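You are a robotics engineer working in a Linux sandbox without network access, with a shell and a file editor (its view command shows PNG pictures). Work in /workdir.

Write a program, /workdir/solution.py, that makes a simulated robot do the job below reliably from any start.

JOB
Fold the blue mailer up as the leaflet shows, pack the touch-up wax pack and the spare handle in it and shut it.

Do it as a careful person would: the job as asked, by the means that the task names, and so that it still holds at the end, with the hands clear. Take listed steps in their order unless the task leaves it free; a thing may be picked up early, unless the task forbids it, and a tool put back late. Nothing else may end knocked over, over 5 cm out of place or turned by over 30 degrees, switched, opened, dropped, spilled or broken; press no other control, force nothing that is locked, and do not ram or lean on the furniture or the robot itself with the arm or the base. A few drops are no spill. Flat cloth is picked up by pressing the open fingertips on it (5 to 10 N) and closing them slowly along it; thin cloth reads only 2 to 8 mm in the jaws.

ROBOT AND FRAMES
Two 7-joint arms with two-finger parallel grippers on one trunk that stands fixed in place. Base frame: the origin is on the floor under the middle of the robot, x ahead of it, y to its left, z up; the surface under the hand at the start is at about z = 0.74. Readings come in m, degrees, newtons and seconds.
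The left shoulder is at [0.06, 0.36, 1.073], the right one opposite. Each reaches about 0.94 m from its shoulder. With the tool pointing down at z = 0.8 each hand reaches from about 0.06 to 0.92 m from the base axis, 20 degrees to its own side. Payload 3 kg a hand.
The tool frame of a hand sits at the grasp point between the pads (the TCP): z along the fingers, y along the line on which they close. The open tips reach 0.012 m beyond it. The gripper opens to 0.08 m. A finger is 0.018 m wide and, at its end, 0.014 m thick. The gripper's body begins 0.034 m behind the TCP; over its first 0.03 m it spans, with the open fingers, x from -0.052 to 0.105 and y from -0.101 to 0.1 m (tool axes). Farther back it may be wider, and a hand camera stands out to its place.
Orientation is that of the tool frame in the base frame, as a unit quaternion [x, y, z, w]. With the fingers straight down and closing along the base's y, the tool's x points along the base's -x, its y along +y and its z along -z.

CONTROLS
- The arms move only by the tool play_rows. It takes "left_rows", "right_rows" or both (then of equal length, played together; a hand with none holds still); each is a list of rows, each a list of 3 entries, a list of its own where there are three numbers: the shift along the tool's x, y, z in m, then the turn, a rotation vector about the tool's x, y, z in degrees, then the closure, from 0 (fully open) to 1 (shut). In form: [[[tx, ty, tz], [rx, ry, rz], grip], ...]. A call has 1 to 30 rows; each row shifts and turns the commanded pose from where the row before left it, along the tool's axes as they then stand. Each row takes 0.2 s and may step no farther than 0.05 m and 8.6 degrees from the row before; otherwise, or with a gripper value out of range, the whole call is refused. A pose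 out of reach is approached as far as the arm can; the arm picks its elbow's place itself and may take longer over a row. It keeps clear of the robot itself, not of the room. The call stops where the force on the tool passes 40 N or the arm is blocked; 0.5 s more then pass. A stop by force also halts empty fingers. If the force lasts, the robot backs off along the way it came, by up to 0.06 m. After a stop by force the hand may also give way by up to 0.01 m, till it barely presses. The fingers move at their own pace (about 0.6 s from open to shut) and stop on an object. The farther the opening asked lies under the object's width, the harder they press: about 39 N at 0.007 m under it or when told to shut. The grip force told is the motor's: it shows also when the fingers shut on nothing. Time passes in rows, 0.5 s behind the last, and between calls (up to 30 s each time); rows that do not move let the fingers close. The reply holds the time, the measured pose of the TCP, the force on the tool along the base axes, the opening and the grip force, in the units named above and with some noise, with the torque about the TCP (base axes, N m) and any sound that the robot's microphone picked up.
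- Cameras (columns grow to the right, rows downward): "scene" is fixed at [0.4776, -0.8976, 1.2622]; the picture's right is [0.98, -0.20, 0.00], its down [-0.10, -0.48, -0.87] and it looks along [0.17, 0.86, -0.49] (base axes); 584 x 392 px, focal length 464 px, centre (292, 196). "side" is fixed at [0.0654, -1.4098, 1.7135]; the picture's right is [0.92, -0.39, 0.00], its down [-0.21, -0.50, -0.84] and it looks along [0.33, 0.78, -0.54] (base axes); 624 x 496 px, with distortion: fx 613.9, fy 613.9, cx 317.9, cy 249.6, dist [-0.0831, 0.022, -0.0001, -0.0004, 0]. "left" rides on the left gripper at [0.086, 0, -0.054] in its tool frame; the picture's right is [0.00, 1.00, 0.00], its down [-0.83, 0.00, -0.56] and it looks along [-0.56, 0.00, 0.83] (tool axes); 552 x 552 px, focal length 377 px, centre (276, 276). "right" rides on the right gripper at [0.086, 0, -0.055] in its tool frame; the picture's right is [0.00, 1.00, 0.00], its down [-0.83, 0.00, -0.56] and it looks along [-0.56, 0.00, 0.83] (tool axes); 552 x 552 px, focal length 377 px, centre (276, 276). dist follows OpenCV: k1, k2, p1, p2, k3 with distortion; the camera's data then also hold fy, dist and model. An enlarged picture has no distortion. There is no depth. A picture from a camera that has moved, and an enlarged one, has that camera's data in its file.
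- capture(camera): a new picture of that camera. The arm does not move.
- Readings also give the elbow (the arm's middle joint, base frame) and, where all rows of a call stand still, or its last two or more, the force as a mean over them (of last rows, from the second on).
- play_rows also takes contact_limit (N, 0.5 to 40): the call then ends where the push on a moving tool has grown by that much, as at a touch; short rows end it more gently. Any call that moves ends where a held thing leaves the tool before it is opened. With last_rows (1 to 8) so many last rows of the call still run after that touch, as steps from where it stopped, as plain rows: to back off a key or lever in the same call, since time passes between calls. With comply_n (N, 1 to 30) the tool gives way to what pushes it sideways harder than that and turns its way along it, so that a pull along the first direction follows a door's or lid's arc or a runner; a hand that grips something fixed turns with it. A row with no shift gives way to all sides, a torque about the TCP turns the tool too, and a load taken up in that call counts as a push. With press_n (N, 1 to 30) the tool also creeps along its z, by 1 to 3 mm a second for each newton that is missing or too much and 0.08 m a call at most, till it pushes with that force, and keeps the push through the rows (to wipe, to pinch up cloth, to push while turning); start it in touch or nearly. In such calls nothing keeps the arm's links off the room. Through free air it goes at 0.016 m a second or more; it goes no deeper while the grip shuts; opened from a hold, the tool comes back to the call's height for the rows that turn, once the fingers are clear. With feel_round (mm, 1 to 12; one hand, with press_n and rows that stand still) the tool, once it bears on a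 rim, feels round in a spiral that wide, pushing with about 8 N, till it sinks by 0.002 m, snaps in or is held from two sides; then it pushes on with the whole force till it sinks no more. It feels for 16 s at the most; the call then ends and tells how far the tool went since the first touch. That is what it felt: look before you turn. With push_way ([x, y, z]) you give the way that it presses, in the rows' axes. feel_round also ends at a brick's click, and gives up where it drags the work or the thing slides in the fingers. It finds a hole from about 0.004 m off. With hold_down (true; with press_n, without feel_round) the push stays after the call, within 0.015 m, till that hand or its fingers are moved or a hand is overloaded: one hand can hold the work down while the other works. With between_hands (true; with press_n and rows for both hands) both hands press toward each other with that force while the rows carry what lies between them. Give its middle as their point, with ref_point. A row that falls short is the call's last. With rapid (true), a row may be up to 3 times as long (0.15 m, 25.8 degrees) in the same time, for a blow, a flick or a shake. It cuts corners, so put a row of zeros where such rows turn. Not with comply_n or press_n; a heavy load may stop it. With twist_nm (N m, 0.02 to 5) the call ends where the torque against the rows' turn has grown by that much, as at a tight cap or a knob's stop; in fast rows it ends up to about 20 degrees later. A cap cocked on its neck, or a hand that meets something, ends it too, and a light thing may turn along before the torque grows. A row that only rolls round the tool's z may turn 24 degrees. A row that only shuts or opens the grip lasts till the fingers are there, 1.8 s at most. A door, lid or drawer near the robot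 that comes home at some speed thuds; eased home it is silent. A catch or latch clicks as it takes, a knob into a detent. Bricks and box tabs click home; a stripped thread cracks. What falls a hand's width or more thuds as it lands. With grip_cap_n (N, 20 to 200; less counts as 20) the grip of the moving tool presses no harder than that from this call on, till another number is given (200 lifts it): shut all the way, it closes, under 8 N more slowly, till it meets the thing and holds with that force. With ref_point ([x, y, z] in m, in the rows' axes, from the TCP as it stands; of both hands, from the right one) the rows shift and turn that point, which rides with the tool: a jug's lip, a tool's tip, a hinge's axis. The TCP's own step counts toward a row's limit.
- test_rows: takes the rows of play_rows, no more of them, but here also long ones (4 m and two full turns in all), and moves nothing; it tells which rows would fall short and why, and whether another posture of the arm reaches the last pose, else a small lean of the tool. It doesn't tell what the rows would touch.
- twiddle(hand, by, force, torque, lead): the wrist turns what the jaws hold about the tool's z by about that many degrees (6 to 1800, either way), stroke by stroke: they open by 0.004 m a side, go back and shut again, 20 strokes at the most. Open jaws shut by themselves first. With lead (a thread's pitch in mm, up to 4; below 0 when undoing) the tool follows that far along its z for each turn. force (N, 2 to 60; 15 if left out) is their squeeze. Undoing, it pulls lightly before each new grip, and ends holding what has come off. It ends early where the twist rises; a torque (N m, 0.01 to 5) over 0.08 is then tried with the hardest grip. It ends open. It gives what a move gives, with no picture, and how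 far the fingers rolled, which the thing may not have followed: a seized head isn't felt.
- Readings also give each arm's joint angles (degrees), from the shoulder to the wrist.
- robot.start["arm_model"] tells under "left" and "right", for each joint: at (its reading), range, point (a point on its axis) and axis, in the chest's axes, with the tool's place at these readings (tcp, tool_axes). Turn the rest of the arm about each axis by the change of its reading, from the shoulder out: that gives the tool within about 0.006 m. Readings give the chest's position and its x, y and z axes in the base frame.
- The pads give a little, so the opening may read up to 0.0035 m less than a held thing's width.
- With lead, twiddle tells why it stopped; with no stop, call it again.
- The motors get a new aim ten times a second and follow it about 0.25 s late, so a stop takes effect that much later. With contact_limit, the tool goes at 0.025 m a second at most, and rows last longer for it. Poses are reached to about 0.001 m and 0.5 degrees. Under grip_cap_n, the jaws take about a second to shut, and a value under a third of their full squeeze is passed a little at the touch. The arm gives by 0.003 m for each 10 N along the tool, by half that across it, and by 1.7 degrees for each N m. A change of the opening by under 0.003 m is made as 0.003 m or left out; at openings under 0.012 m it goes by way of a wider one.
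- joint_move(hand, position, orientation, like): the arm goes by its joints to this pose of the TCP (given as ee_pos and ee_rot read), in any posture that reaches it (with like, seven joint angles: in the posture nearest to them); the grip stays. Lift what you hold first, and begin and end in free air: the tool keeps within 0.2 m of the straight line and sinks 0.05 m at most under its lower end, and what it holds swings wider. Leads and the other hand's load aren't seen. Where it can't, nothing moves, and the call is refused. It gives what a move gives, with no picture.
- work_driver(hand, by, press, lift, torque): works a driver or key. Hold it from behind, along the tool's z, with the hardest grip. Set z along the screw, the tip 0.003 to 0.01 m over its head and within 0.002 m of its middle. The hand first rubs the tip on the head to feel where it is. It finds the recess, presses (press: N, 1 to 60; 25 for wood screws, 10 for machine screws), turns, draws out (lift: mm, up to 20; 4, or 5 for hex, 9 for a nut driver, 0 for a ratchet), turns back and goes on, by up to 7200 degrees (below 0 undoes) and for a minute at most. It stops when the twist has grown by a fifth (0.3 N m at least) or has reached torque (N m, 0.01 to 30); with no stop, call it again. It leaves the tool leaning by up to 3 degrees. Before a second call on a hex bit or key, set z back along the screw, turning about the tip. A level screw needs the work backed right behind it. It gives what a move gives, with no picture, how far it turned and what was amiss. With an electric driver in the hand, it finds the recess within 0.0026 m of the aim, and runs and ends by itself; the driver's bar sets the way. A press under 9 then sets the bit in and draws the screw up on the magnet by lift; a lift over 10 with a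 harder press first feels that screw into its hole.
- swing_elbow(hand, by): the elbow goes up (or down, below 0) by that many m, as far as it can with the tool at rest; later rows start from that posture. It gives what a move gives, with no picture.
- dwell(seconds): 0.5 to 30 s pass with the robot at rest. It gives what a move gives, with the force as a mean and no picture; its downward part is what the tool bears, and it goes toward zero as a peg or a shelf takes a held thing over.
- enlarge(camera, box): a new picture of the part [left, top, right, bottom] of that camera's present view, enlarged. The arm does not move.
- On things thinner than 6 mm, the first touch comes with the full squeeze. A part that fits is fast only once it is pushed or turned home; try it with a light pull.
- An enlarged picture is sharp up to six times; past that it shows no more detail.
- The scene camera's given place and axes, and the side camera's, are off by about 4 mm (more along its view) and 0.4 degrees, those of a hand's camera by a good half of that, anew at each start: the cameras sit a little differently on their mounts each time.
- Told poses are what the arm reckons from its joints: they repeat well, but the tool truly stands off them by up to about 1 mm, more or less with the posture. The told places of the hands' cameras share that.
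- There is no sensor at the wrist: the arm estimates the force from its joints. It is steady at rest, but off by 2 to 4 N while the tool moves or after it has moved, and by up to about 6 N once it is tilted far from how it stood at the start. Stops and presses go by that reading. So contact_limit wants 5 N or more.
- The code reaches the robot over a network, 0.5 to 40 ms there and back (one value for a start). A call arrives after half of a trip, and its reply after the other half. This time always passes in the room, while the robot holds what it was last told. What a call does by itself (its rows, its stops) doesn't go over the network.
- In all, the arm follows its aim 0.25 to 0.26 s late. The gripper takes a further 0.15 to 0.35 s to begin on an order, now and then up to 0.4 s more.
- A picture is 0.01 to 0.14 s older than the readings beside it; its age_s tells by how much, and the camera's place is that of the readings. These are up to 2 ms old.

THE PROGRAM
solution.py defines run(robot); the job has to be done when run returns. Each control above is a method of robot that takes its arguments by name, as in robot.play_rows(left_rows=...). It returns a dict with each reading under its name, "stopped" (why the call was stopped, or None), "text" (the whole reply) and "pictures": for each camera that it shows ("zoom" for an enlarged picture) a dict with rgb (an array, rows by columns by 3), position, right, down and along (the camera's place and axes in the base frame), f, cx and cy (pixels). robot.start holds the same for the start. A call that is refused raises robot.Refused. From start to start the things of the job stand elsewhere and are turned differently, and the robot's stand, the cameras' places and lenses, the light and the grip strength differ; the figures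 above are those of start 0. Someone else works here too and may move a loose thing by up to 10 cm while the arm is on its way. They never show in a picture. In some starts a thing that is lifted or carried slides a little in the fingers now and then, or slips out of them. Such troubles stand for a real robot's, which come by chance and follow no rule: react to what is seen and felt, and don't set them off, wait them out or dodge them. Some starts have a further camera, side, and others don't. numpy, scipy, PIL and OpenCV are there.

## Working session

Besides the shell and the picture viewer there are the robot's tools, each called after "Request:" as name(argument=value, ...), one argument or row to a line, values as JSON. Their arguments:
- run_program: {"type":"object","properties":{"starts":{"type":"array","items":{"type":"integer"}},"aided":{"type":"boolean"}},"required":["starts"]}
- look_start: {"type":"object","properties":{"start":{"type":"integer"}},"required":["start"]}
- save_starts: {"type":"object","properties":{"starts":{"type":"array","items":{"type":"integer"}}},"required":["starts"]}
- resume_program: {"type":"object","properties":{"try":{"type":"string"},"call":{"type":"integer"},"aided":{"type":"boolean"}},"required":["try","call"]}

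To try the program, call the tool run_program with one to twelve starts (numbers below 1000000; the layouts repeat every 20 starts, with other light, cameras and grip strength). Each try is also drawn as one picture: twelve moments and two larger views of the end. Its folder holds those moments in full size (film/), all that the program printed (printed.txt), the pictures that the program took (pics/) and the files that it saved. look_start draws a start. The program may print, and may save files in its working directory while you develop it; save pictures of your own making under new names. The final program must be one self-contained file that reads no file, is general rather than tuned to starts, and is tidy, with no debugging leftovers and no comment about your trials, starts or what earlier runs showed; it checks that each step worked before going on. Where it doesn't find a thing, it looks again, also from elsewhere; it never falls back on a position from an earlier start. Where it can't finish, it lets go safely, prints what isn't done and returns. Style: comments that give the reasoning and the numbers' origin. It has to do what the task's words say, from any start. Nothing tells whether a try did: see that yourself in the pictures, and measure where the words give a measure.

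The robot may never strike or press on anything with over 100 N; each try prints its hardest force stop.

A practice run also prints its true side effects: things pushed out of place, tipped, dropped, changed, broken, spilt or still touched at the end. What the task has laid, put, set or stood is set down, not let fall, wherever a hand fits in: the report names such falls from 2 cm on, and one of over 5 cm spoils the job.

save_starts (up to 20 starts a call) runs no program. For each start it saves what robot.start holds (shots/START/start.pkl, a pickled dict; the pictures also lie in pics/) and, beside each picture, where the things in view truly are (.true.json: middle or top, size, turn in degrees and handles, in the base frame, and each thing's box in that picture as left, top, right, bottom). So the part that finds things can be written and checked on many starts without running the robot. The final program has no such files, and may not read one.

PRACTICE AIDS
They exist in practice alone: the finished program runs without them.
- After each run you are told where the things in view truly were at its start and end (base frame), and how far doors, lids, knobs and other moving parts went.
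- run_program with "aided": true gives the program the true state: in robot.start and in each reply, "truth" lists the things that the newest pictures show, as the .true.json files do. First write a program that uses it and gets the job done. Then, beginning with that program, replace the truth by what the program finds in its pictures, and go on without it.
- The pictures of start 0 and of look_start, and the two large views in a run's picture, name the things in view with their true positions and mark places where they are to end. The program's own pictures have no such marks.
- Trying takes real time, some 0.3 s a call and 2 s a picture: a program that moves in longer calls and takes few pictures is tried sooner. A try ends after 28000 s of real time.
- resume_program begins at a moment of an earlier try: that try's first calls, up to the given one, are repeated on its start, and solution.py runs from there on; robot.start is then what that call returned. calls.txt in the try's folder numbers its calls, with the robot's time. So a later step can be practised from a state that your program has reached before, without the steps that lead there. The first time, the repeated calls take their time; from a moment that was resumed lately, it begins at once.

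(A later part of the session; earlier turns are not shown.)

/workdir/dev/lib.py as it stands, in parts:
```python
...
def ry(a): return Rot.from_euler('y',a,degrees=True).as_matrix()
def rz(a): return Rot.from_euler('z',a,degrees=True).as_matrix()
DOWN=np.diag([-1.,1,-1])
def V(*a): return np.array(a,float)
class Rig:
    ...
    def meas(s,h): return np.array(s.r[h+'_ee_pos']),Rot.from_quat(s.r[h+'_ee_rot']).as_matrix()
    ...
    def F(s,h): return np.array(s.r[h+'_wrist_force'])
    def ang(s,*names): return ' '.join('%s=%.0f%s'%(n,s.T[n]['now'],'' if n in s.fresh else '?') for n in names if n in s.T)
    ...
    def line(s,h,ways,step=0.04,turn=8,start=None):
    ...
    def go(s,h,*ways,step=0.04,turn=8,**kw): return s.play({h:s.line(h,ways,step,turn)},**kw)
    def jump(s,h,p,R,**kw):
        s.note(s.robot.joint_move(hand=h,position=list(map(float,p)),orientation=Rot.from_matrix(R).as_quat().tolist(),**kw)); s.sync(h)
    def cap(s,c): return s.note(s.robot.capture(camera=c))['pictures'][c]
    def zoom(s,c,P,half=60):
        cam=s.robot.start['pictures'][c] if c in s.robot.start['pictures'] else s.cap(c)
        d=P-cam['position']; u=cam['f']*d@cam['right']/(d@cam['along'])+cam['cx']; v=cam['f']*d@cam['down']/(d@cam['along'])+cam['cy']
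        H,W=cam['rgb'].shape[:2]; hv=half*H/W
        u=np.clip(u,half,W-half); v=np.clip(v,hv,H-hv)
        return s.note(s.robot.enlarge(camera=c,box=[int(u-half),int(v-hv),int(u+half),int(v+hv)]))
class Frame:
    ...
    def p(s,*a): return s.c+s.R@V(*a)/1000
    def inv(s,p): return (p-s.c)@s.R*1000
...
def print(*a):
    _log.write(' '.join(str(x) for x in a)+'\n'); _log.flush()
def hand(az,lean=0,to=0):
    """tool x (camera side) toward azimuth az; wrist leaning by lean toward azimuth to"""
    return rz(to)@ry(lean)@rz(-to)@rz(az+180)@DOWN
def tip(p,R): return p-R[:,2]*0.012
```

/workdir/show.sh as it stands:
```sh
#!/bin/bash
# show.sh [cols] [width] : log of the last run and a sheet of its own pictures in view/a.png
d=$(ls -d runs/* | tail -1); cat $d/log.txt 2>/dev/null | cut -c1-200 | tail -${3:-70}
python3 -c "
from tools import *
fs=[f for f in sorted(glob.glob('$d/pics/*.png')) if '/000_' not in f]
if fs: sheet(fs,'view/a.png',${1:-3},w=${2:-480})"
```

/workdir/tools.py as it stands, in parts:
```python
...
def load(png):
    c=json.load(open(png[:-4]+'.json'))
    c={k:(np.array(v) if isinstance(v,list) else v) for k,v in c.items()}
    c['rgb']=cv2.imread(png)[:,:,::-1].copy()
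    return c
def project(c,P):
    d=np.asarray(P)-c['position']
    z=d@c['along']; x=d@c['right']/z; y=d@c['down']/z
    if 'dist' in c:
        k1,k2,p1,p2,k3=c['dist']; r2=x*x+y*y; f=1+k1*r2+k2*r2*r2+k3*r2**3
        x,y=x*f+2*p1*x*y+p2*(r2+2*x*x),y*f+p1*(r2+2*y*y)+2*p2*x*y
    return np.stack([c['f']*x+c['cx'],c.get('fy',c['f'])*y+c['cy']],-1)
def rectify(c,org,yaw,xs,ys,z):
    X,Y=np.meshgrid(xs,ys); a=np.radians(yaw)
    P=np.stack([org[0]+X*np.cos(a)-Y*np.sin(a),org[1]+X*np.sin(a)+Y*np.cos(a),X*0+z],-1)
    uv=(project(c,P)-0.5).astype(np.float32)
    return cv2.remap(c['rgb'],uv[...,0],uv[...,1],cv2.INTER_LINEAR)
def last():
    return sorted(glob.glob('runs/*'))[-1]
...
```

Request:
resume_program(
  try="014_start17",
  call=36,
  aided=true,
)

```text
start 17: the program ran to its end; ended at 193 s after 16 calls; force stops 0; side effects: spares box is still touched; picture: runs/017_start17/film.png
truly, at the start (base frame, m): blue mailer middle [0.561, -0.113, 0.741], turned -79.0 degrees; touch-up wax pack middle [0.794, -0.278, 0.749], turned 121.0 degrees; blue mailer inside top [0.565, -0.112, 0.743], turned -79.0 degrees; spare handle middle [0.777, 0.221, 0.749], turned -84.0 degrees; blue mailer right inner wall middle [0.597, -0.301, 0.741], turned to 0.0 degrees (shut 90.0, open 0.0); blue mailer right wall top middle [0.591, -0.268, 0.741], turned to 0.0 degrees (shut 90.0, open 0.0); blue mailer right outer wall middle [0.585, -0.235, 0.741], turned to -0.0 degrees (shut 90.0, open 0.0); blue mailer right back ear middle [0.664, -0.209, 0.741], turned to 0.0 degrees (shut 90.0, open 0.0); blue mailer right front ear middle [0.501, -0.241, 0.741], turned to -0.0 degrees (shut 90.0, open 0.0); blue mailer right lid wing middle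 [0.746, -0.184, 0.741], turned to 0.0 degrees (shut 90.0, open 0.0); blue mailer back wall middle [0.644, -0.097, 0.741], turned to -0.0 degrees (shut 90.0, open 0.0); blue mailer front wall middle [0.479, -0.129, 0.741], turned to 0.0 degrees (shut 90.0, open 0.0); blue mailer lid middle [0.726, -0.082, 0.741], turned to -0.0 degrees (shut 90.0, open 0.0); blue mailer left inner wall middle [0.525, 0.074, 0.741], turned to 0.0 degrees (shut 90.0, open 0.0); blue mailer left wall top middle [0.532, 0.042, 0.741], turned to 0.0 degrees (shut 90.0, open 0.0); blue mailer left back ear middle [0.621, 0.014, 0.741], turned to 0.0 degrees (shut 90.0, open 0.0)
truly, at the end (base frame, m): blue mailer middle [0.517, -0.111, 0.741], turned -82.0 degrees; touch-up wax pack middle [0.794, -0.278, 0.749], turned 121.0 degrees; blue mailer inside top [0.521, -0.11, 0.743], turned -82.0 degrees; spare handle middle [0.777, 0.221, 0.749], turned -84.0 degrees; blue mailer front wall middle [0.452, -0.12, 0.769], turned to 67.0 degrees (shut 90.0, open 0.0); blue mailer right front ear middle [0.467, -0.233, 0.768], turned to 0.0 degrees (shut 90.0, open 0.0); blue mailer left outer wall middle [0.5, 0.012, 0.742], turned to 0.0 degrees (shut 90.0, open 0.0); blue mailer left front ear middle [0.436, -0.007, 0.768], turned to 0.0 degrees (shut 90.0, open 0.0); blue mailer back wall middle [0.601, -0.099, 0.742], turned to 0.0 degrees (shut 90.0, open 0.0); blue mailer left back ear middle [0.584, 0.013, 0.742], turned to 0.0 degrees (shut 90.0, open 0.0); blue mailer left wall top middle [0.495, 0.045, 0.742], turned to -0.0 degrees (shut 90.0, open 0.0); blue mailer right outer wall middle [0.534, -0.234, 0.742], turned to 0.0 degrees (shut 90.0, open 0.0); blue mailer left inner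 wall middle [0.491, 0.078, 0.742], turned to 0.0 degrees (shut 90.0, open 0.0); blue mailer right wall top middle [0.538, -0.267, 0.742], turned to -0.0 degrees (shut 90.0, open 0.0); blue mailer right inner wall middle [0.543, -0.3, 0.742], turned to 0.0 degrees (shut 90.0, open 0.0); blue mailer lid middle [0.683, -0.088, 0.742], turned to -0.0 degrees (shut 90.0, open 0.0)
truly, parts that move: blue mailer right inner wall turns from 90 (shut) to 0 (open) degrees: 0 at the start, 0 to 0 on the way, 0 at the end; blue mailer right wall top turns from 90 (shut) to 0 (open) degrees: 0 at the start, 0 to 0 on the way, -0 at the end; blue mailer right outer wall turns from 90 (shut) to 0 (open) degrees: -0 at the start, -0 to -0 on the way, 0 at the end; blue mailer right back ear turns from 90 (shut) to 0 (open) degrees: 0 at the start, 0 to 0 on the way, 0 at the end; blue mailer right front ear turns from 90 (shut) to 0 (open) degrees: -0 at the start, -0 to -0 on the way, 0 at the end; blue mailer right lid wing turns from 90 (shut) to 0 (open) degrees: 0 at the start, 0 to 0 on the way, 0 at the end; blue mailer back wall turns from 90 (shut) to 0 (open) degrees: -0 at the start, -0 to -0 on the way, 0 at the end; blue mailer front wall turns from 90 (shut) to 0 (open) degrees: 0 at the start, 0 to 120.1 on the way, 67 at the end
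```

```bash
cd /workdir && ./show.sh
```

```text
start t=84 [ 0.3  1.5 -0.4] [ 0.   1.3 14.7] 58.5 0.0 [0.512, -0.111, 0.741] -85.0
124 t=86 [ 2.2 -1.9  0.4] [-0.2  2.1 13.9] 120.1 0.0 [0.514, -0.111, 0.741] -84.0
  released t=89 [ 0.5  0.6 -0.9] [-0.4  2.3 14.1] 62.9 0.0 [0.514, -0.111, 0.741] -84.0
124 t=91 [ 0.5 -0.7  2.7] [ 0.4  2.4 14.2] 118.2 0.0 [0.515, -0.111, 0.741] -83.0
  released t=94 [ 0.   1.5 -0.1] [ 0.   2.6 14.3] 64.7 0.0 [0.515, -0.111, 0.741] -83.0
124 t=96 [ 1.5 -2.1  2.1] [ 0.1  2.6 13.8] 117.2 0.0 [0.516, -0.111, 0.741] -83.0
held 3 t=100 [ 1.4 -2.1  2.1] [ 0.1  2.7 13.8] 117.2 0.0 [0.516, -0.111, 0.741] -83.0
  released t=102 [ 1.5  3.2 -0.2] [ 0.3  2.9 13.6] 67.0 0.0 [0.516, -0.111, 0.741] -83.0
124 t=104 [ 0.6 -1.6  2.2] [-0.3  2.7 13.8] 115.2 0.0 [0.517, -0.111, 0.741] -83.0
held 25 t=130 [ 0.6 -1.5  1.9] [-0.2  2.5 14. ] 115.2 0.0 [0.517, -0.111, 0.741] -82.0
  released t=132 [ 0.8  3.2 -1.1] [-0.5  2.6 14.3] 67.0 0.0 [0.517, -0.111, 0.741] -82.0
124 t=135 [-0.9 -0.5  0.8] [ 0.3  2.8 13.7] 114.4 0.0 [0.517, -0.111, 0.741] -82.0
held 25 t=160 [-0.9 -0.2  1. ] [ 0.1  2.7 13.9] 114.4 0.0 [0.517, -0.111, 0.741] -82.0
  released t=163 [ 0.7  3.4 -0.2] [ 0.5  2.9 13.3] 67.0 0.0 [0.517, -0.111, 0.741] -82.0
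30 s later t=193 [ 0.8  3.3 -0.2] [-0.1  2.1 14.1] 67.0 0.0 [0.517, -0.111, 0.741] -82.0
```

```bash
cd /workdir
python3 -c "
import json,glob,pickle
for i in range(20):
    T={}
    for f in glob.glob(f'shots/{i}/pics/*.true.json'):
        d=json.load(open(f))
        for t in d.get('things',d): T[t['name']]=t
    s=pickle.load(open(f'shots/{i}/start.pkl','rb'))
    g=lambda n:(T[n]['centre'][:2],T[n]['yaw']) if n in T else None
    print(i,g('blue mailer'),g('touch-up wax pack'),g('spare handle'),list(s['pictures']),s['chest position'] if 'chest position' in s else '')
"; cat geo.py; python3 -c "
import pickle
s=pickle.load(open('/workdir/shots/17/start.pkl','rb'))
print(s.keys()); print(s['arm_model']['left'])"
```

```text
0 ([0.578, -0.051], -142.0) ([0.622, -0.421], 110.0) ([0.597, 0.211], 175.0) ['scene', 'right', 'left', 'side'] [-0.0001, 0.0001, 1.0728]
1 ([0.618, 0.028], -172.0) ([0.531, -0.268], -47.0) ([0.684, 0.35], 131.0) ['scene', 'right', 'left', 'side'] [-0.0, -0.0002, 1.0732]
2 ([0.614, 0.023], -56.0) ([0.644, -0.27], -83.0) ([0.814, 0.302], -153.0) ['scene', 'right', 'left', 'side'] [-0.0, -0.0001, 1.0729]
3 ([0.641, -0.166], 132.0) ([0.522, -0.474], 132.0) ([0.646, 0.173], 1.0) ['scene', 'right', 'left', 'side'] [0.0, 0.0001, 1.0731]
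4 ([0.612, -0.032], -85.0) ([0.696, -0.341], 76.0) ([0.811, 0.152], -1.0) ['scene', 'right', 'left', 'side'] [-0.0001, -0.0001, 1.073]
5 ([0.592, -0.147], -66.0) ([0.54, -0.447], -150.0) ([0.711, 0.24], -163.0) ['scene', 'right', 'left', 'side'] [0.0, 0.0002, 1.073]
6 ([0.582, 0.053], -140.0) ([0.666, -0.348], 30.0) ([0.74, 0.389], 68.0) ['scene', 'right', 'left', 'side'] [0.0, 0.0, 1.0729]
7 ([0.685, 0.013], 139.0) ([0.832, -0.311], 129.0) ([0.539, 0.306], 25.0) ['scene', 'right', 'left', 'side'] [0.0001, -0.0, 1.073]
8 ([0.679, 0.167], 136.0) ([0.68, -0.315], 66.0) ([0.838, 0.312], -75.0) ['scene', 'right', 'left', 'side'] [0.0001, -0.0001, 1.073]
9 ([0.667, -0.207], 26.0) ([0.68, -0.497], -21.0) ([0.691, 0.174], 66.0) ['scene', 'right', 'left', 'side'] [0.0002, 0.0, 1.073]
10 ([0.719, -0.121], 117.0) ([0.651, -0.392], -32.0) ([0.641, 0.242], 126.0) ['scene', 'right', 'left', 'side'] [0.0001, -0.0001, 1.0729]
11 ([0.641, -0.158], 30.0) ([0.599, -0.393], -61.0) ([0.656, 0.278], 118.0) ['scene', 'right', 'left', 'side'] [0.0, -0.0001, 1.0732]
12 ([0.593, -0.059], -67.0) ([0.524, -0.449], -76.0) ([0.656, 0.232], 56.0) ['scene', 'right', 'left', 'side'] [0.0001, 0.0, 1.0732]
13 ([0.615, -0.113], -167.0) ([0.705, -0.484], 38.0) ([0.554, 0.245], -91.0) ['scene', 'right', 'left', 'side'] [-0.0, -0.0001, 1.073]
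14 ([0.644, -0.04], -142.0) ([0.649, -0.34], 10.0) ([0.91, 0.211], 156.0) ['scene', 'right', 'left', 'side'] [-0.0001, -0.0001, 1.0732]
15 ([0.694, -0.038], 135.0) ([0.878, -0.341], 117.0) ([0.771, 0.381], 7.0) ['scene', 'right', 'left', 'side'] [0.0001, -0.0, 1.0728]
16 ([0.646, -0.15], -112.0) ([0.704, -0.405], 20.0) ([0.593, 0.144], -134.0) ['scene', 'right', 'left', 'side'] [0.0001, 0.0, 1.0728]
17 ([0.561, -0.113], -79.0) ([0.794, -0.278], 121.0) ([0.777, 0.221], -84.0) ['scene', 'right', 'left', 'side'] [0.0001, -0.0002, 1.0732]
18 ([0.621, -0.169], -107.0) ([0.806, -0.45], 116.0) ([0.691, 0.171], -17.0) ['scene', 'right', 'left', 'side'] [-0.0002, -0.0, 1.073]
19 ([0.681, -0.153], 5.0) ([0.759, -0.361], -13.0) ([0.811, 0.333], 105.0) ['scene', 'right', 'left', 'side'] [-0.0, 0.0003, 1.0729]
import pickle,json,glob,numpy as np
acc={}
for s in range(20):
    T={}
    for f in glob.glob(f'shots/{s}/pics/*.true.json'):
        for x in json.load(open(f))['things']: T[x['name']]=x
    c=np.array(T['blue mailer']['centre'][:2])
    a=np.radians(T['blue mailer']['yaw'])
    R=np.array([[np.cos(a),-np.sin(a)],[np.sin(a),np.cos(a)]])
    for n,x in T.items():
        if 'moves' in x:
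            for k in ('centre','pivot'):
                acc.setdefault((n,k),[]).append((np.array(x[k][:2])-c)@R)
            if 'handles' in x: acc.setdefault((n,'h'),[]).append((np.array(x['handles'][0][:2])-c)@R)
        if n=='leaflet': print(s,x)
for k in sorted(acc): print(k,len(acc[k]),np.round(np.mean(acc[k],0)*1000,1))
dict_keys(['stopped', 'text', 't', 'left_ee_pos', 'left_ee_rot', 'left_wrist_force', 'left_moment', 'left_width', 'left_gripper_force', 'left_joint angles', 'left_elbow', 'right_ee_pos', 'right_ee_rot', 'right_wrist_force', 'right_moment', 'right_width', 'right_gripper_force', 'right_joint angles', 'right_elbow', 'chest position', 'chest axes', 'pictures', 'arm_model'])
{'at': [10.32, -0.84, 5.88, 121.9, 0.12, 58.99, 16.11], 'range': [[-164.0, 164.0], [-99.0, 99.0], [-164.0, 164.0], [6.0, 174.0], [-164.0, 164.0], [-33.0, 179.0], [-209.0, 119.0]], 'point': [[0.06, 0.36, 0.0], [0.06, 0.36, 0.0], [0.0554, 0.3608, 0.316], [0.1346, 0.3378, 0.3172], [0.4915, 0.2344, 0.1897], [0.4915, 0.2344, 0.1897], [0.5759, 0.2099, 0.0826]], 'axis': [[0.0, 0.0, -1.0], [0.1791, 0.9838, 0.0], [0.0145, -0.0026, -0.9999], [0.279, 0.9603, 0.0015], [-0.8228, 0.2382, 0.516], [0.2779, 0.9606, -0.0004], [0.0009, 0.0001, 1.0]], 'slides': [False, False, False, False, False, False, False], 'tcp': [0.5758, 0.2099, -0.0174], 'tool_axes': [[-1.0, 0.0005, 0.0009], [0.0005, 1.0, -0.0001], [-0.0009, -0.0001, -1.0]]}
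```

```bash
cd /workdir && cat dev/exp1.py; echo -----; cat dev/exp2.py; for d in runs/*; do echo $d; head -c 900 $d/log.txt 2>/dev/null | head -3; done 2>/dev/null | cut -c1-170 | head -60
```

```text
def run(robot):
    G=Rig(robot); m=G.T['blue mailer']; M=Frame(m['centre'],m['yaw'])
    def tip(p,R): return p-R[:,2]*0.012
    # left holds the lid end of the base
    RL=M.R@rz(90)@ry(0)@DOWN
    RL=M.R@rx(-30)@rz(-90)@DOWN   # leaning to the back; camera at back
    RL=M.R@ry(-30)@rz(0)@DOWN   # leaning to the left; camera at left
    G.go('left',(tip(M.p(-40,0,100),RL),RL,1.0),(tip(M.p(-40,0,20),RL),RL))
    print('before',M.inv(G.meas('left')[0]),G.F('left'))
    G.go('left',(tip(M.p(-40,0,0),RL),RL),contact_limit=6)
    print('touch',M.inv(G.meas('left')[0]),G.F('left'))
    G.play({'left':[G.cmd['left']+(1.0,)]*5},press_n=12,hold_down=True)
    print('hold',M.inv(G.meas('left')[0]),G.F('left')); print(G.r['text'][-300:])
    # right: table height
    RR=M.R@rz(90)@DOWN
    G.go('right',(tip(M.p(250,0,100),RR),RR,1.0),(tip(M.p(250,0,8),RR),RR))
    for z in (3,2,1,0.5,0,-0.5,-1,-2,-2,3):
        G.go('right',(tip(M.p(250,0,z),RR),RR)); print(z,M.inv(G.meas('right')[0]),G.F('right'),G.F('left'))
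    G.go('right',(tip(M.p(250,0,0.5),RR),RR))
    for x in (236,232,231,230,229,228,227,226,225):
        G.go('right',(tip(M.p(x,0,0.5),RR),RR)); print(x,M.inv(G.meas('right')[0]),G.F('right')@M.R,G.F('left')@M.R)
    G.zoom('scene',M.p(200,0,0),80)
    for a in (1,2,4,6,9,12,16,20):
        r=np.radians(a); G.go('right',(tip(M.p(93+6+126*np.cos(r),0,0.5+126*np.sin(r)),RR),RR))
        print(a,M.inv(G.meas('right')[0]),G.F('right')@M.R,G.F('left')@M.R,G.ang('right outer wall','right wall top','right inner wall'))
    G.zoom('scene',M.p(200,0,0),80)
    print(G.ang('right outer wall','right wall top','right inner wall'),G.T['blue mailer'])
-----
def run(robot):
    G=Rig(robot); m=G.T['blue mailer']; M=Frame(m['centre'],m['yaw'])
    RR=M.R@hand(180,50,0)
    RR=M.R@hand(-90,50,90)
    G.go('right',(tip(M.p(-30,-5,150),RR),RR,1.0),(tip(M.p(-30,-5,20),RR),RR))
    G.go('right',(tip(M.p(-30,-5,9.9-8),RR),RR),step=0.005)
    print('hold',M.inv(G.meas('right')[0]),G.F('right')@M.R)
    def st(a): print(a,M.inv(G.meas('left')[0]),G.F('left')@M.R,G.F('right')@M.R,G.ang('front wall','back wall'),G.T['blue mailer']['centre'],G.T['blue mailer']['tilt'])
    RL=M.R@hand(-90)
    G.go('left',(tip(M.p(40,-135,150),RL),RL,1.0))
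    G.cap('left')
    def trial(name,RL,g,off,depth,n,z0=0.3):
        # off: where the touching face is, in the mailer's y, from the TCP
        P=lambda y,z: tip(M.p(40,y-off,z),RL)
        G.go('left',(P(-125,70),RL,g),(P(-125,10),RL,g))
        G.go('left',(P(-120,z0),RL),step=0.005)
        G.go('left',(P(-115.5+depth,z0),RL),step=0.003); st(name+' pushed')
        G.play({'left':[(P(-54-(61.5-depth)*np.cos(r),z0+61*np.sin(r)),RL,g) for r in np.radians(np.linspace(0,24,n+1)[1:])]}); st(name+' lifted')
        G.go('left',(P(-125,26),RL),(P(-125,70),RL)); st(name+' free')
        if G.T['front wall']['now']>3:
            G.note(robot.dwell(seconds=5)); st('5s')
            R=M.R@hand(-90)
            G.go('left',(tip(M.p(40,-108,70),R),R,1.0),(tip(M.p(40,-108,2),R),R),step=0.02); G.go('left',(tip(M.p(40,-108,70),R),R,1.0)); st('flattened')
    trial('side quick',M.R@hand(-90,2,-90),1.0,9,3,3)
    trial('back quick',M.R@hand(0),1.0,14,3,3)
    trial('back lean',M.R@hand(0,15,-90),1.0,14,3,3,z0=3.9)
    trial('pad quick',M.R@hand(0,4,-90),0.5,-20,3,3,z0=2.6)
runs/002_start0
runs/003_start0
runs/004_start0
runs/005_start4
runs/006_start1
hold [-0.5 48.9 18.3] [ 3.8  0.7 10.1]
-126 [  40.4 -126.7   12.1] [ 0.8 -2.1 -0.3] [ 3.6  0.3 10.3] front wall=-0 left front ear=0 back wall=0 [0.618, 0.029, 0.741] 0
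-124 [  40.3 -124.5   12.2] [ 1.6 -1.9 -0.2] [ 3.8  0.6 10.5] front wall=-0 left front ear=0 back wall=0 [0.618, 0.029, 0.741] 0
runs/007_start1
hold [-0.4 -6.6 18.2] [ 5.   0.8 16.2]
-126 [  40.8 -126.3   12.5] [ 1. -3.  1.] [ 5.6  1.2 17.3] front wall=0 back wall=-0 [0.618, 0.029, 0.741] 0
-123 [  40.4 -124.8   12.5] [ 1.  -4.9  1.8] [ 5.5  1.2 17.2] front wall=0 back wall=-0 [0.618, 0.029, 0.741] 0
runs/008_start1
hold [-32.1   4.6  18. ] [ 0.3  0.6 14.3]
side quick pushed [  40.  -124.4   12.4] [ 4.2 -8.4  2.3] [ 2.  -1.1 14. ] front wall=-0 back wall=0 [0.618, 0.028, 0.741] 0
side quick lifted [  40.1 -117.1   36.9] [ 1.  -0.6 -2.2] [ 2.  -1.2 14.1] front wall=0 back wall=0 [0.618, 0.028, 0.741] 0
runs/009_start4
press [0.2 0.2 8.5]
dragged [5.2 0.2 5.5] [ 0.5 -0.   0.7] {'name': 'blue mailer', 'centre': [0.574, -0.033, 0.741], 'size': [0.186, 0.108, 0.003], 'yaw': -85.0, 'tilt': 0, 'foot_top_z': [0.
hold [-3.7  4.2 16.5]
runs/010_start17
  STOP stopped in row 4 (left hand): the force on the tool passed its limit at 63 N (the readings are from after the 
runs/011_start17
closed 7 slow free [-0.4 -1.   1.8] pressed [-2.6 -1.6  8.8] fwd [-4.3  0.2  6.9] back [ 3.2 -0.8  7.5] card moved [22.7  1.7] [-2.   0.4]
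closed 7 fast free [-0.8 -1.9  0.3] pressed [-2.8 -2.2  6.5] fwd [-4.3 -1.4 10.6] back [ 3.  -0.1  5.8] card moved [20.6  1.1] [-4.9  1. ]
closed 1.5 free [-0.4 -1.6  0. ] pressed [-0.9 -1.7  4.9] fwd [-3.6  0.5  7.5] back [ 2.6 -1.2  6.8] card moved [17.4  1. ] [-6.1  0.1]
runs/012_start17
pushed [-0.7 -0.2 -0.2] {'name': 'blue mailer', 'centre': [0.561, -0.113, 0.741], 'size': [0.186, 0.108, 0.003], 'yaw': -79.0, 'tilt': 0, 'foot_top_z': [0.74, 0.743]}
hold [-0.8 -0.6  2.6]
  STOP stopped in row 5 (right hand): the force on the tool passed its limit at 54 N (the readings are from after the
runs/013_start17
pushed [-1.3  0.3  0. ] {'name': 'blue mailer', 'centre': [0.505, -0.109, 0.742], 'size': [0.186, 0.108, 0.003], 'yaw': -90.0, 'tilt': 0, 'foot_top_z': [0.74, 0.743]}
hold [-5.4  3.3 15.2]
-20 [  50.  -116.3  -18.8] [ 1.3 -0.4 -1.9] [-1.3 -3.8 14.9] front wall=-0 back wall=0 right front ear=0 [0.506, -0.11, 0.741] 0
runs/014_start17
pushed [ 0.5  0.7 -0.1] {'name': 'blue mailer', 'centre': [0.504, -0.11, 0.742], 'size': [0.186, 0.108, 0.003], 'yaw': -90.0, 'tilt': 0, 'foot_top_z': [0.74, 0.743]}
hold [-5.2  4.4 17.1]
-14 [  51.1 -117.5  -13.3] [-0.4  1.8 -0.4] [-4.1 -4.6 16.6] front wall=0 back wall=0 right front ear=0 [0.505, -0.11, 0.741] 0
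runs/015_start17
135 [ 54.  -38.9  40.6] [-0.5 -2.8  1.3] [-6.1 -6.7 32.6] front wall=130 back wall=0 [0.514, -0.112, 0.741] -84.0 0
  released [ 53.7 -91.2  42. ] [-0.2  2.6 -0.7] [-5.7 -5.8 32.2] front wall=66 back wall=0 [0.515, -0.112, 0.741] -84.0 0
  STOP stopped in row 16 (left hand): the force on the tool passed its limit at 40 N (the readings are from after the
runs/016_start17
0 [-5.5  4.  16.4] [-46.1  29.4  17.5]
135 [ 54.3 -38.1  40.7] [ 1.2 -0.9  0.6] [-0.2  0.  14.6] front wall=127 back wall=0 [0.517, -0.112, 0.741] -83.0 0
  released [ 54.8 -91.   41.9] [ 1.4  3.  -0.3] [-0.2  0.4 14.2] front wall=65 back wall=0 [0.517, -0.112, 0.741] -83.0 0
runs/017_start17
start t=84 [ 0.3  1.5 -0.4] [ 0.   1.3 14.7] 58.5 0.0 [0.512, -0.111, 0.741] -85.0
124 t=86 [ 2.2 -1.9  0.4] [-0.2  2.1 13.9] 120.1 0.0 [0.514, -0.111, 0.741] -84.0
  released t=89 [ 0.5  0.6 -0.9] [-0.4  2.3 14.1] 62.9 0.0 [0.514, -0.111, 0.741] -84.0
```

```bash
cd /workdir && cat > dev/exp7.py <<'EOF'
def run(robot):
    G=Rig(robot); m=G.T['blue mailer']; M=Frame(m['centre'],m['yaw'])
    G.g['left']=G.g['right']=1.0
    RR=M.R@hand(90,35,-90)
    G.go('right',(tip(M.p(0,5,150),RR),RR,0.0),(tip(M.p(0,5,20),RR),RR))
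    for d in (2,3,4,5,6,7):
        G.go('right',(tip(M.p(0,5,8.2-d),RR),RR),step=0.005)
        if G.F('right')[2]>12: break
    print('hold',d,G.F('right'))
    def st(a):
        n=[k for k in G.T if 'tuck' in k]
        print(a,M.inv(G.meas('left')[0]),G.F('left')@M.R,G.ang('back wall','lid',*n),G.T['blue mailer']['centre'],G.T['blue mailer']['tilt'])
    R=M.R@hand(-90)
    G.go('left',(tip(M.p(0,300,200),R),R,1.0)); G.cap('left'); print(G.fresh)
    def P(y,z,lean):
        R=M.R@hand(-90,lean,90); return M.p(0,y,z)-R@V(0.009,0,0.012),R
    G.go('left',P(282,10,0)); G.go('left',P(280,0.5,0),step=0.005); G.go('left',P(275,0.5,0),step=0.003); st('near')
    G.go('left',P(272,0.5,0),step=0.001); st('pushed')
    for a in (1,2,4,6,9,12):
        r=np.radians(a); G.go('left',P(54+217.5*np.cos(r),0.5+218*np.sin(r),0),step=0.003); st(a)
    G.go('left',P(54+207*np.cos(r),210*np.sin(r)-5,45),step=0.003); st('leant')
    for a in (20,30,45,60):
        r=np.radians(a); G.go('left',P(54+205*np.cos(r),205*np.sin(r),55),step=0.01); st(a)
    G.cap('side')
    G.go('left',P(54+205*np.cos(.2),205*np.sin(.2),55),step=0.01); st('back')
EOF
cat dev/lib.py dev/exp7.py > solution.py
```

```text
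(no output)
```

Request:
run_program(
  starts=[19],
  aided=true,
)

```text
start 19: the program ran to its end; ended at 37 s after 26 calls; force stops 0; side effects: spares box is still touched; picture: runs/018_start19/film.png
truly, at the start (base frame, m): blue mailer middle [0.681, -0.153, 0.741], turned 5.0 degrees; touch-up wax pack middle [0.759, -0.361, 0.749], turned -13.0 degrees; blue mailer inside top [0.681, -0.149, 0.743], turned 5.0 degrees; spare handle middle [0.811, 0.333, 0.749], turned 105.0 degrees; blue mailer tuck flap middle [0.658, 0.093, 0.741], turned to -0.0 degrees (shut 90.0, open 0.0); blue mailer lid middle [0.665, 0.014, 0.741], turned to -0.0 degrees (shut 90.0, open 0.0); blue mailer left front ear middle [0.576, -0.246, 0.741], turned to -0.0 degrees (shut 90.0, open 0.0); blue mailer right lid wing middle [0.769, 0.024, 0.741], turned to 0.0 degrees (shut 90.0, open 0.0); blue mailer left lid wing middle [0.561, 0.004, 0.741], turned to 0.0 degrees (shut 90.0, open 0.0); blue mailer left wall top middle [0.524, -0.168, 0.741], turned to -0.0 degrees (shut 90.0, open 0.0); blue mailer left inner wall middle [0.491, -0.171, 0.741], turned to -0.0 degrees (shut 90.0, open 0.0); blue mailer front wall middle [0.689, -0.237, 0.741], turned to 0.0 degrees (shut 90.0, open 0.0); blue mailer left outer wall middle [0.558, -0.164, 0.741], turned to -0.0 degrees (shut 90.0, open 0.0); blue mailer back wall middle [0.673, -0.068, 0.741], turned to -0.0 degrees (shut 90.0, open 0.0); blue mailer right back ear middle [0.786, -0.059, 0.741], turned to 0.0 degrees (shut 90.0, open 0.0); blue mailer left back ear middle [0.56, -0.081, 0.741], turned to 0.0 degrees (shut 90.0, open 0.0)
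truly, at the end (base frame, m): blue mailer middle [0.682, -0.154, 0.741], turned 5.0 degrees; blue mailer inside top [0.682, -0.15, 0.743], turned 5.0 degrees; spare handle middle [0.811, 0.333, 0.749], turned 105.0 degrees; blue mailer tuck flap middle [0.659, 0.092, 0.742], turned to -0.0 degrees (shut 90.0, open 0.0); blue mailer front wall middle [0.69, -0.238, 0.742], turned to 0.0 degrees (shut 90.0, open 0.0); blue mailer back wall middle [0.674, -0.07, 0.741], turned to -0.0 degrees (shut 90.0, open 0.0); blue mailer lid middle [0.666, 0.013, 0.742], turned to 0.2 degrees (shut 90.0, open 0.0); blue mailer right outer wall middle [0.806, -0.142, 0.742], turned to 0.0 degrees (shut 90.0, open 0.0); blue mailer left outer wall middle [0.559, -0.166, 0.742], turned to 0.0 degrees (shut 90.0, open 0.0); blue mailer right front ear middle [0.803, -0.226, 0.742], turned to 0.0 degrees (shut 90.0, open 0.0); blue mailer left front ear middle [0.577, -0.247, 0.742], turned to 0.0 degrees (shut 90.0, open 0.0); blue mailer right back ear middle [0.787, -0.06, 0.742], turned to 0.0 degrees (shut 90.0, open 0.0); blue mailer left back ear middle [0.561, -0.082, 0.742], turned to 0.0 degrees (shut 90.0, open 0.0); blue mailer right lid wing middle [0.77, 0.023, 0.742], turned to 0.0 degrees (shut 90.0, open 0.0); blue mailer left lid wing middle [0.562, 0.003, 0.742], turned to 0.0 degrees (shut 90.0, open 0.0); blue mailer right wall top middle [0.839, -0.139, 0.742], turned to -0.0 degrees (shut 90.0, open 0.0)
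truly, parts that move: blue mailer tuck flap turns from 90 (shut) to 0 (open) degrees: -0 at the start, -0 to -0 on the way, -0 at the end; blue mailer lid turns from 90 (shut) to 0 (open) degrees: -0 at the start, -0 to 1 on the way, 0.2 at the end; blue mailer left front ear turns from 90 (shut) to 0 (open) degrees: -0 at the start, -0 to -0 on the way, 0 at the end; blue mailer right lid wing turns from 90 (shut) to 0 (open) degrees: 0 at the start, 0 to 0 on the way, 0 at the end; blue mailer left lid wing turns from 90 (shut) to 0 (open) degrees: 0 at the start, 0 to 0 on the way, 0 at the end; blue mailer left wall top turns from 90 (shut) to 0 (open) degrees: -0 at the start, -0 to -0 on the way, -0 at the end; blue mailer left inner wall turns from 90 (shut) to 0 (open) degrees: -0 at the start, -0 to -0 on the way, -0 at the end; blue mailer front wall turns from 90 (shut) to 0 (open) degrees: 0 at the start, 0 to 0 on the way, 0 at the end
```

```bash
cd /workdir && ./show.sh
```

```text
hold 7 [-3.  -0.4 13.2]
{'touch-up wax pack', 'blue mailer', 'inside', 'right front ear', 'right outer wall', 'left back ear', 'lid', 'back wall', 'left outer wall', 'right wall top', 'left front ear', 'front wall', 'left in
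near [ -0.4 284.3  12.3] [-1.  -0.1  0.9] back wall=-0 lid=0 tuck flap=-0 [0.682, -0.153, 0.741] 0
pushed [ -0.3 283.4  12.3] [-0.7  3.1  0.5] back wall=0 lid=-0 tuck flap=-0 [0.682, -0.153, 0.741] 0
1 [ -0.  282.2  15.8] [-0.6  2.2 -0.7] back wall=0 lid=0 tuck flap=-0 [0.682, -0.154, 0.741] 0
2 [  0.1 282.1  19.2] [ 0.1  2.9 -1.3] back wall=1 lid=1 tuck flap=-0 [0.682, -0.154, 0.741] 0
4 [ -0.2 280.2  27. ] [-0.2 -0.5  0. ] back wall=-0 lid=0 tuck flap=-0 [0.682, -0.154, 0.741] 0
6 [ -0.7 279.5  35.1] [-0.4 -0.9  0. ] back wall=-0 lid=0 tuck flap=-0 [0.682, -0.154, 0.741] 0
9 [  0.3 277.6  46.7] [ 0.4 -0.4 -0.4] back wall=-0 lid=0 tuck flap=-0 [0.682, -0.154, 0.741] 0
12 [ -0.5 276.2  57.1] [-0.2  0.  -1.5] back wall=-0 lid=0 tuck flap=-0 [0.682, -0.154, 0.741] 0
leant [ -0.1 271.4  41. ] [ 1.  -1.  -1.9] back wall=-0 lid=0 tuck flap=-0 [0.682, -0.154, 0.741] 0
20 [ -0.4 262.   68.6] [ 1.1 -1.8 -0.2] back wall=-0 lid=0 tuck flap=-0 [0.682, -0.154, 0.741] 0
30 [ -0.1 246.6 101. ] [ 1.1 -2.2 -1.3] back wall=-0 lid=0 tuck flap=-0 [0.682, -0.154, 0.741] 0
45 [ -0.  214.4 144.2] [ 1.  -1.5 -1. ] back wall=-0 lid=0 tuck flap=-0 [0.682, -0.154, 0.741] 0
60 [  0.1 171.9 177. ] [ 1.9  0.1 -1.4] back wall=-0 lid=0 tuck flap=-0 [0.682, -0.154, 0.741] 0
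back [ -0.2 269.2  39.7] [ 1.8 -1.8  0.4] back wall=-0 lid=0 tuck flap=-0 [0.682, -0.154, 0.741] 0
```

```bash
cd /workdir
cat > dev/exp8.py <<'EOF'
def run(robot):
    G=Rig(robot); cam=robot.start['pictures']['scene']; print(cam['position'])
    P=V(0.5,-0.42,0.95); d=P-cam['position']; az=np.degrees(np.arctan2(d[1],d[0]))
    el=np.degrees(np.arctan2(-d[2],np.hypot(d[0],d[1])))
    out=[]
    for k,(a,g) in enumerate(((az+90,1.0),(az,0.5))):
        R=hand(a,el,az)
        G.jump('right',P,R); G.go('right',(P,R,g),(P,R,g))
        z=G.zoom('scene',P-R[:,2]*0.09,190); out.append((G.meas('right'),z['pictures']['zoom']))
    h=np.array(G.T['spare handle']['centre'])
    R=hand(0,0,0); G.go('left',(h+V(-0.0,0,0.08),R)); G.cap('left'); print(G.T['spare handle'])
    pickle.dump(out,open('hand.pkl','wb'))
EOF
cat dev/lib.py dev/exp8.py > solution.py
```

```text
(no output)
```

Request:
run_program(
  starts=[0],
  aided=true,
)

```text
start 0: the program ran to its end; ended at 12 s after 8 calls; force stops 0; side effects: none; picture: runs/019_start0/film.png
truly, at the start (base frame, m): blue mailer middle [0.578, -0.051, 0.741], turned -142.0 degrees; touch-up wax pack middle [0.622, -0.421, 0.749], turned 110.0 degrees; blue mailer inside top [0.581, -0.054, 0.743], turned -142.0 degrees; spare handle middle [0.597, 0.211, 0.749], turned 175.0 degrees; blue mailer left front ear middle [0.616, 0.084, 0.741], turned to -0.0 degrees (shut 90.0, open 0.0); blue mailer left inner wall middle [0.728, 0.067, 0.741], turned to 0.0 degrees (shut 90.0, open 0.0); blue mailer left wall top middle [0.702, 0.047, 0.741], turned to 0.0 degrees (shut 90.0, open 0.0); blue mailer left outer wall middle [0.675, 0.026, 0.741], turned to -0.0 degrees (shut 90.0, open 0.0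); blue mailer front wall middle [0.526, 0.015, 0.741], turned to 0.0 degrees (shut 90.0, open 0.0); blue mailer right back ear middle [0.541, -0.187, 0.741], turned to 0.0 degrees (shut 90.0, open 0.0); blue mailer right inner wall middle [0.429, -0.17, 0.741], turned to -0.0 degrees (shut 90.0, open 0.0); blue mailer right wall top middle [0.455, -0.149, 0.741], turned to -0.0 degrees (shut 90.0, open 0.0); blue mailer right lid wing middle [0.601, -0.248, 0.741], turned to 0.0 degrees (shut 90.0, open 0.0); blue mailer right outer wall middle [0.481, -0.128, 0.741], turned to -0.0 degrees (shut 90.0, open 0.0); blue mailer left back ear middle [0.719, -0.046, 0.741], turned to 0.0 degrees (shut 90.0, open 0.0); blue mailer right front ear middle [0.438, -0.057, 0.741], turned to -0.0 degrees (shut 90.0, open 0.0)
truly, at the end (base frame, m): blue mailer middle [0.578, -0.051, 0.741], turned -142.0 degrees; touch-up wax pack middle [0.622, -0.421, 0.749], turned 110.0 degrees; blue mailer inside top [0.581, -0.054, 0.743], turned -142.0 degrees; spare handle middle [0.597, 0.211, 0.749], turned 175.0 degrees; blue mailer left front ear middle [0.616, 0.084, 0.741], turned to -0.0 degrees (shut 90.0, open 0.0); blue mailer left inner wall middle [0.728, 0.067, 0.741], turned to 0.0 degrees (shut 90.0, open 0.0); blue mailer left wall top middle [0.702, 0.047, 0.741], turned to 0.0 degrees (shut 90.0, open 0.0); blue mailer left outer wall middle [0.675, 0.026, 0.741], turned to -0.0 degrees (shut 90.0, open 0.0); blue mailer front wall middle [0.526, 0.015, 0.741], turned to 0.0 degrees (shut 90.0, open 0.0); blue mailer right lid wing middle [0.601, -0.248, 0.741], turned to 0.0 degrees (shut 90.0, open 0.0); blue mailer left back ear middle [0.719, -0.046, 0.741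], turned to 0.0 degrees (shut 90.0, open 0.0); blue mailer right back ear middle [0.541, -0.187, 0.741], turned to 0.0 degrees (shut 90.0, open 0.0); blue mailer right inner wall middle [0.429, -0.17, 0.741], turned to -0.0 degrees (shut 90.0, open 0.0); blue mailer right front ear middle [0.438, -0.057, 0.741], turned to -0.0 degrees (shut 90.0, open 0.0); blue mailer right wall top middle [0.455, -0.149, 0.741], turned to -0.0 degrees (shut 90.0, open 0.0); blue mailer back wall middle [0.631, -0.118, 0.741], turned to -0.0 degrees (shut 90.0, open 0.0)
truly, parts that move: blue mailer left front ear turns from 90 (shut) to 0 (open) degrees: -0 at the start, -0 to -0 on the way, -0 at the end; blue mailer left inner wall turns from 90 (shut) to 0 (open) degrees: 0 at the start, 0 to 0 on the way, 0 at the end; blue mailer left wall top turns from 90 (shut) to 0 (open) degrees: 0 at the start, 0 to 0 on the way, 0 at the end; blue mailer left outer wall turns from 90 (shut) to 0 (open) degrees: -0 at the start, -0 to -0 on the way, -0 at the end; blue mailer front wall turns from 90 (shut) to 0 (open) degrees: 0 at the start, 0 to 0 on the way, 0 at the end; blue mailer right back ear turns from 90 (shut) to 0 (open) degrees: 0 at the start, 0 to 0 on the way, 0 at the end; blue mailer right inner wall turns from 90 (shut) to 0 (open) degrees: -0 at the start, -0 to -0 on the way, -0 at the end; blue mailer right wall top turns from 90 (shut) to 0 (open) degrees: -0 at the start, -0 to -0 on the way, -0 at the end
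```

```bash
cd /workdir && ./show.sh && python3 - <<'EOF'
from tools import *
import pickle
out=pickle.load(open(last()+'/hand.pkl','rb'))
T=[]
for k,((p,R),c) in enumerate(out):
    xs=np.arange(-130,130,0.4); zs=np.arange(-260,30,0.4)
    X,Z=np.meshgrid(xs,zs)
    P=p+X[...,None]/1000*R[:,k]+Z[...,None]/1000*R[:,2]
    c={a:(np.array(b) if isinstance(b,list) else b) for a,b in c.items()}
    uv=(project(c,P)-0.5).astype(np.float32)
    im=cv2.remap(c['rgb'][:,:,::-1].copy(),uv[...,0],uv[...,1],cv2.INTER_LINEAR)
    for x in range(-120,130,20):
        u=int((x+130)/0.4); cv2.line(im,(u,0),(u,im.shape[0]),(0,200,0) if x else (0,0,255),1); cv2.putText(im,str(x),(u+2,12),0,0.35,(0,255,255))
    for z in range(-240,30,20):
        v=int((z+260)/0.4); cv2.line(im,(0,v),(im.shape[1],v),(0,200,0) if z else (0,0,255),1); cv2.putText(im,str(z),(2,v-2),0,0.35,(0,255,255))
    T.append(im)
cv2.imwrite('view/b.png',np.hstack(T))
EOF
```

```text
[ 0.5 -0.9  1.3]
  SHORT left 30 31 [87.6, 89.1, -88.5, 117.6, 89.9, 88.2, 118.5] t: 12.4
left_ee_pos: [0.6058, 0.2114, 0.8572]
left_ee_rot: [0.962, -0.271, 0.001, 0.0]
left_wrist_force: [1.3, 0.8, -1.2]
left_moment: [0.06, 0.06, -0.03]
left_width: 0.0799
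left_gripper_force: 0.0
leTraceback (most recent call last):
  File "<stdin>", line 3, in <module>
FileNotFoundError: [Errno 2] No such file or directory: 'runs/019_start0/hand.pkl'
```

View /workdir/view/b.png

```text
The path /workdir/view/b.png does not exist. Please provide a valid path.
```

View /workdir/view/a.png

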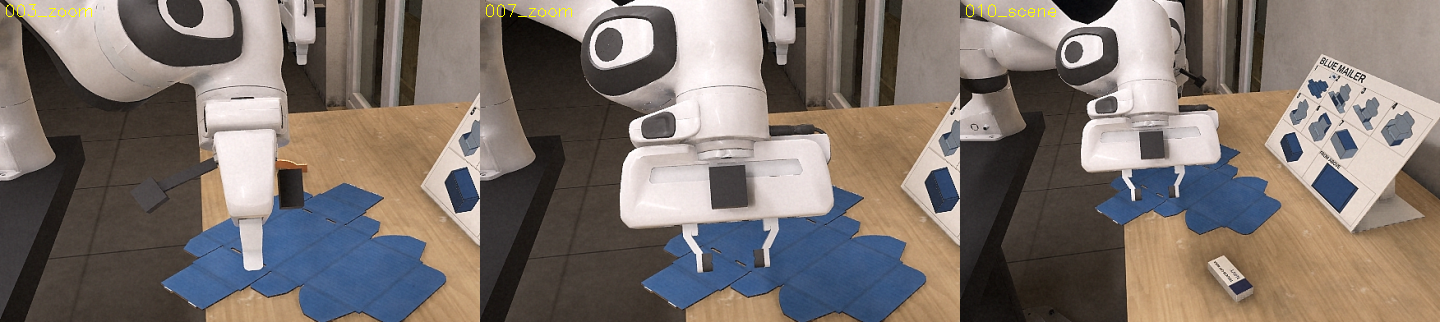

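```bash
cd /workdir && python3 - <<'EOF'
from tools import *
import pickle
src=open('dev/lib.py').read().split("_log=")[0]+"""
def hand(az,lean=0,to=0): return rz(to)@ry(lean)@rz(-to)@rz(az+180)@DOWN
"""
exec(src)
cam=load('start0/pics/000_scene.png'); P0=V(0.5,-0.42,0.95); d=P0-cam['position']; az=np.degrees(np.arctan2(d[1],d[0])); el=np.degrees(np.arctan2(-d[2],np.hypot(d[0],d[1])))
T=[]
for k,(f,a) in enumerate((('003_zoom',az+90),('007_zoom',az))):
    c=load(last()+'/pics/'+f+'.png'); R=hand(a,el,az); p=P0
    xs=np.arange(-130,130,0.4); zs=np.arange(-260,30,0.4)
    X,Z=np.meshgrid(xs,zs)
    P=p+X[...,None]/1000*R[:,k]+Z[...,None]/1000*R[:,2]
    uv=(project(c,P)-0.5).astype(np.float32)
    im=cv2.remap(c['rgb'][:,:,::-1].copy(),uv[...,0],uv[...,1],cv2.INTER_LINEAR)
    for x in range(-120,130,20):
        u=int((x+130)/0.4); cv2.line(im,(u,0),(u,im.shape[0]),(0,200,0) if x else (0,0,255),1); cv2.putText(im,str(x),(u+2,12),0,0.35,(0,255,255))
    for z in range(-240,30,20):
        v=int((z+260)/0.4); cv2.line(im,(0,v),(im.shape[1],v),(0,200,0) if z else (0,0,255),1); cv2.putText(im,str(z),(2,v-2),0,0.35,(0,255,255))
    T.append(im)
cv2.imwrite('view/b.png',np.hstack(T))
c=load('shots/0/pics/000_left.png'); print(c['position'])
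im=rectify(c,(0.597,0.211),175,np.arange(-0.08,0.08,0.0002),np.arange(0.04,-0.04,-0.0002),0.758)[:,:,::-1].copy()
for x in range(0,800,50): cv2.line(im,(x,0),(x,400),(0,200,0),1)
for y in range(0,400,50): cv2.line(im,(0,y),(800,y),(0,200,0),1)
cv2.imwrite('view/c.png',im)
EOF
```

```text
[0.6 0.2 1. ]
```

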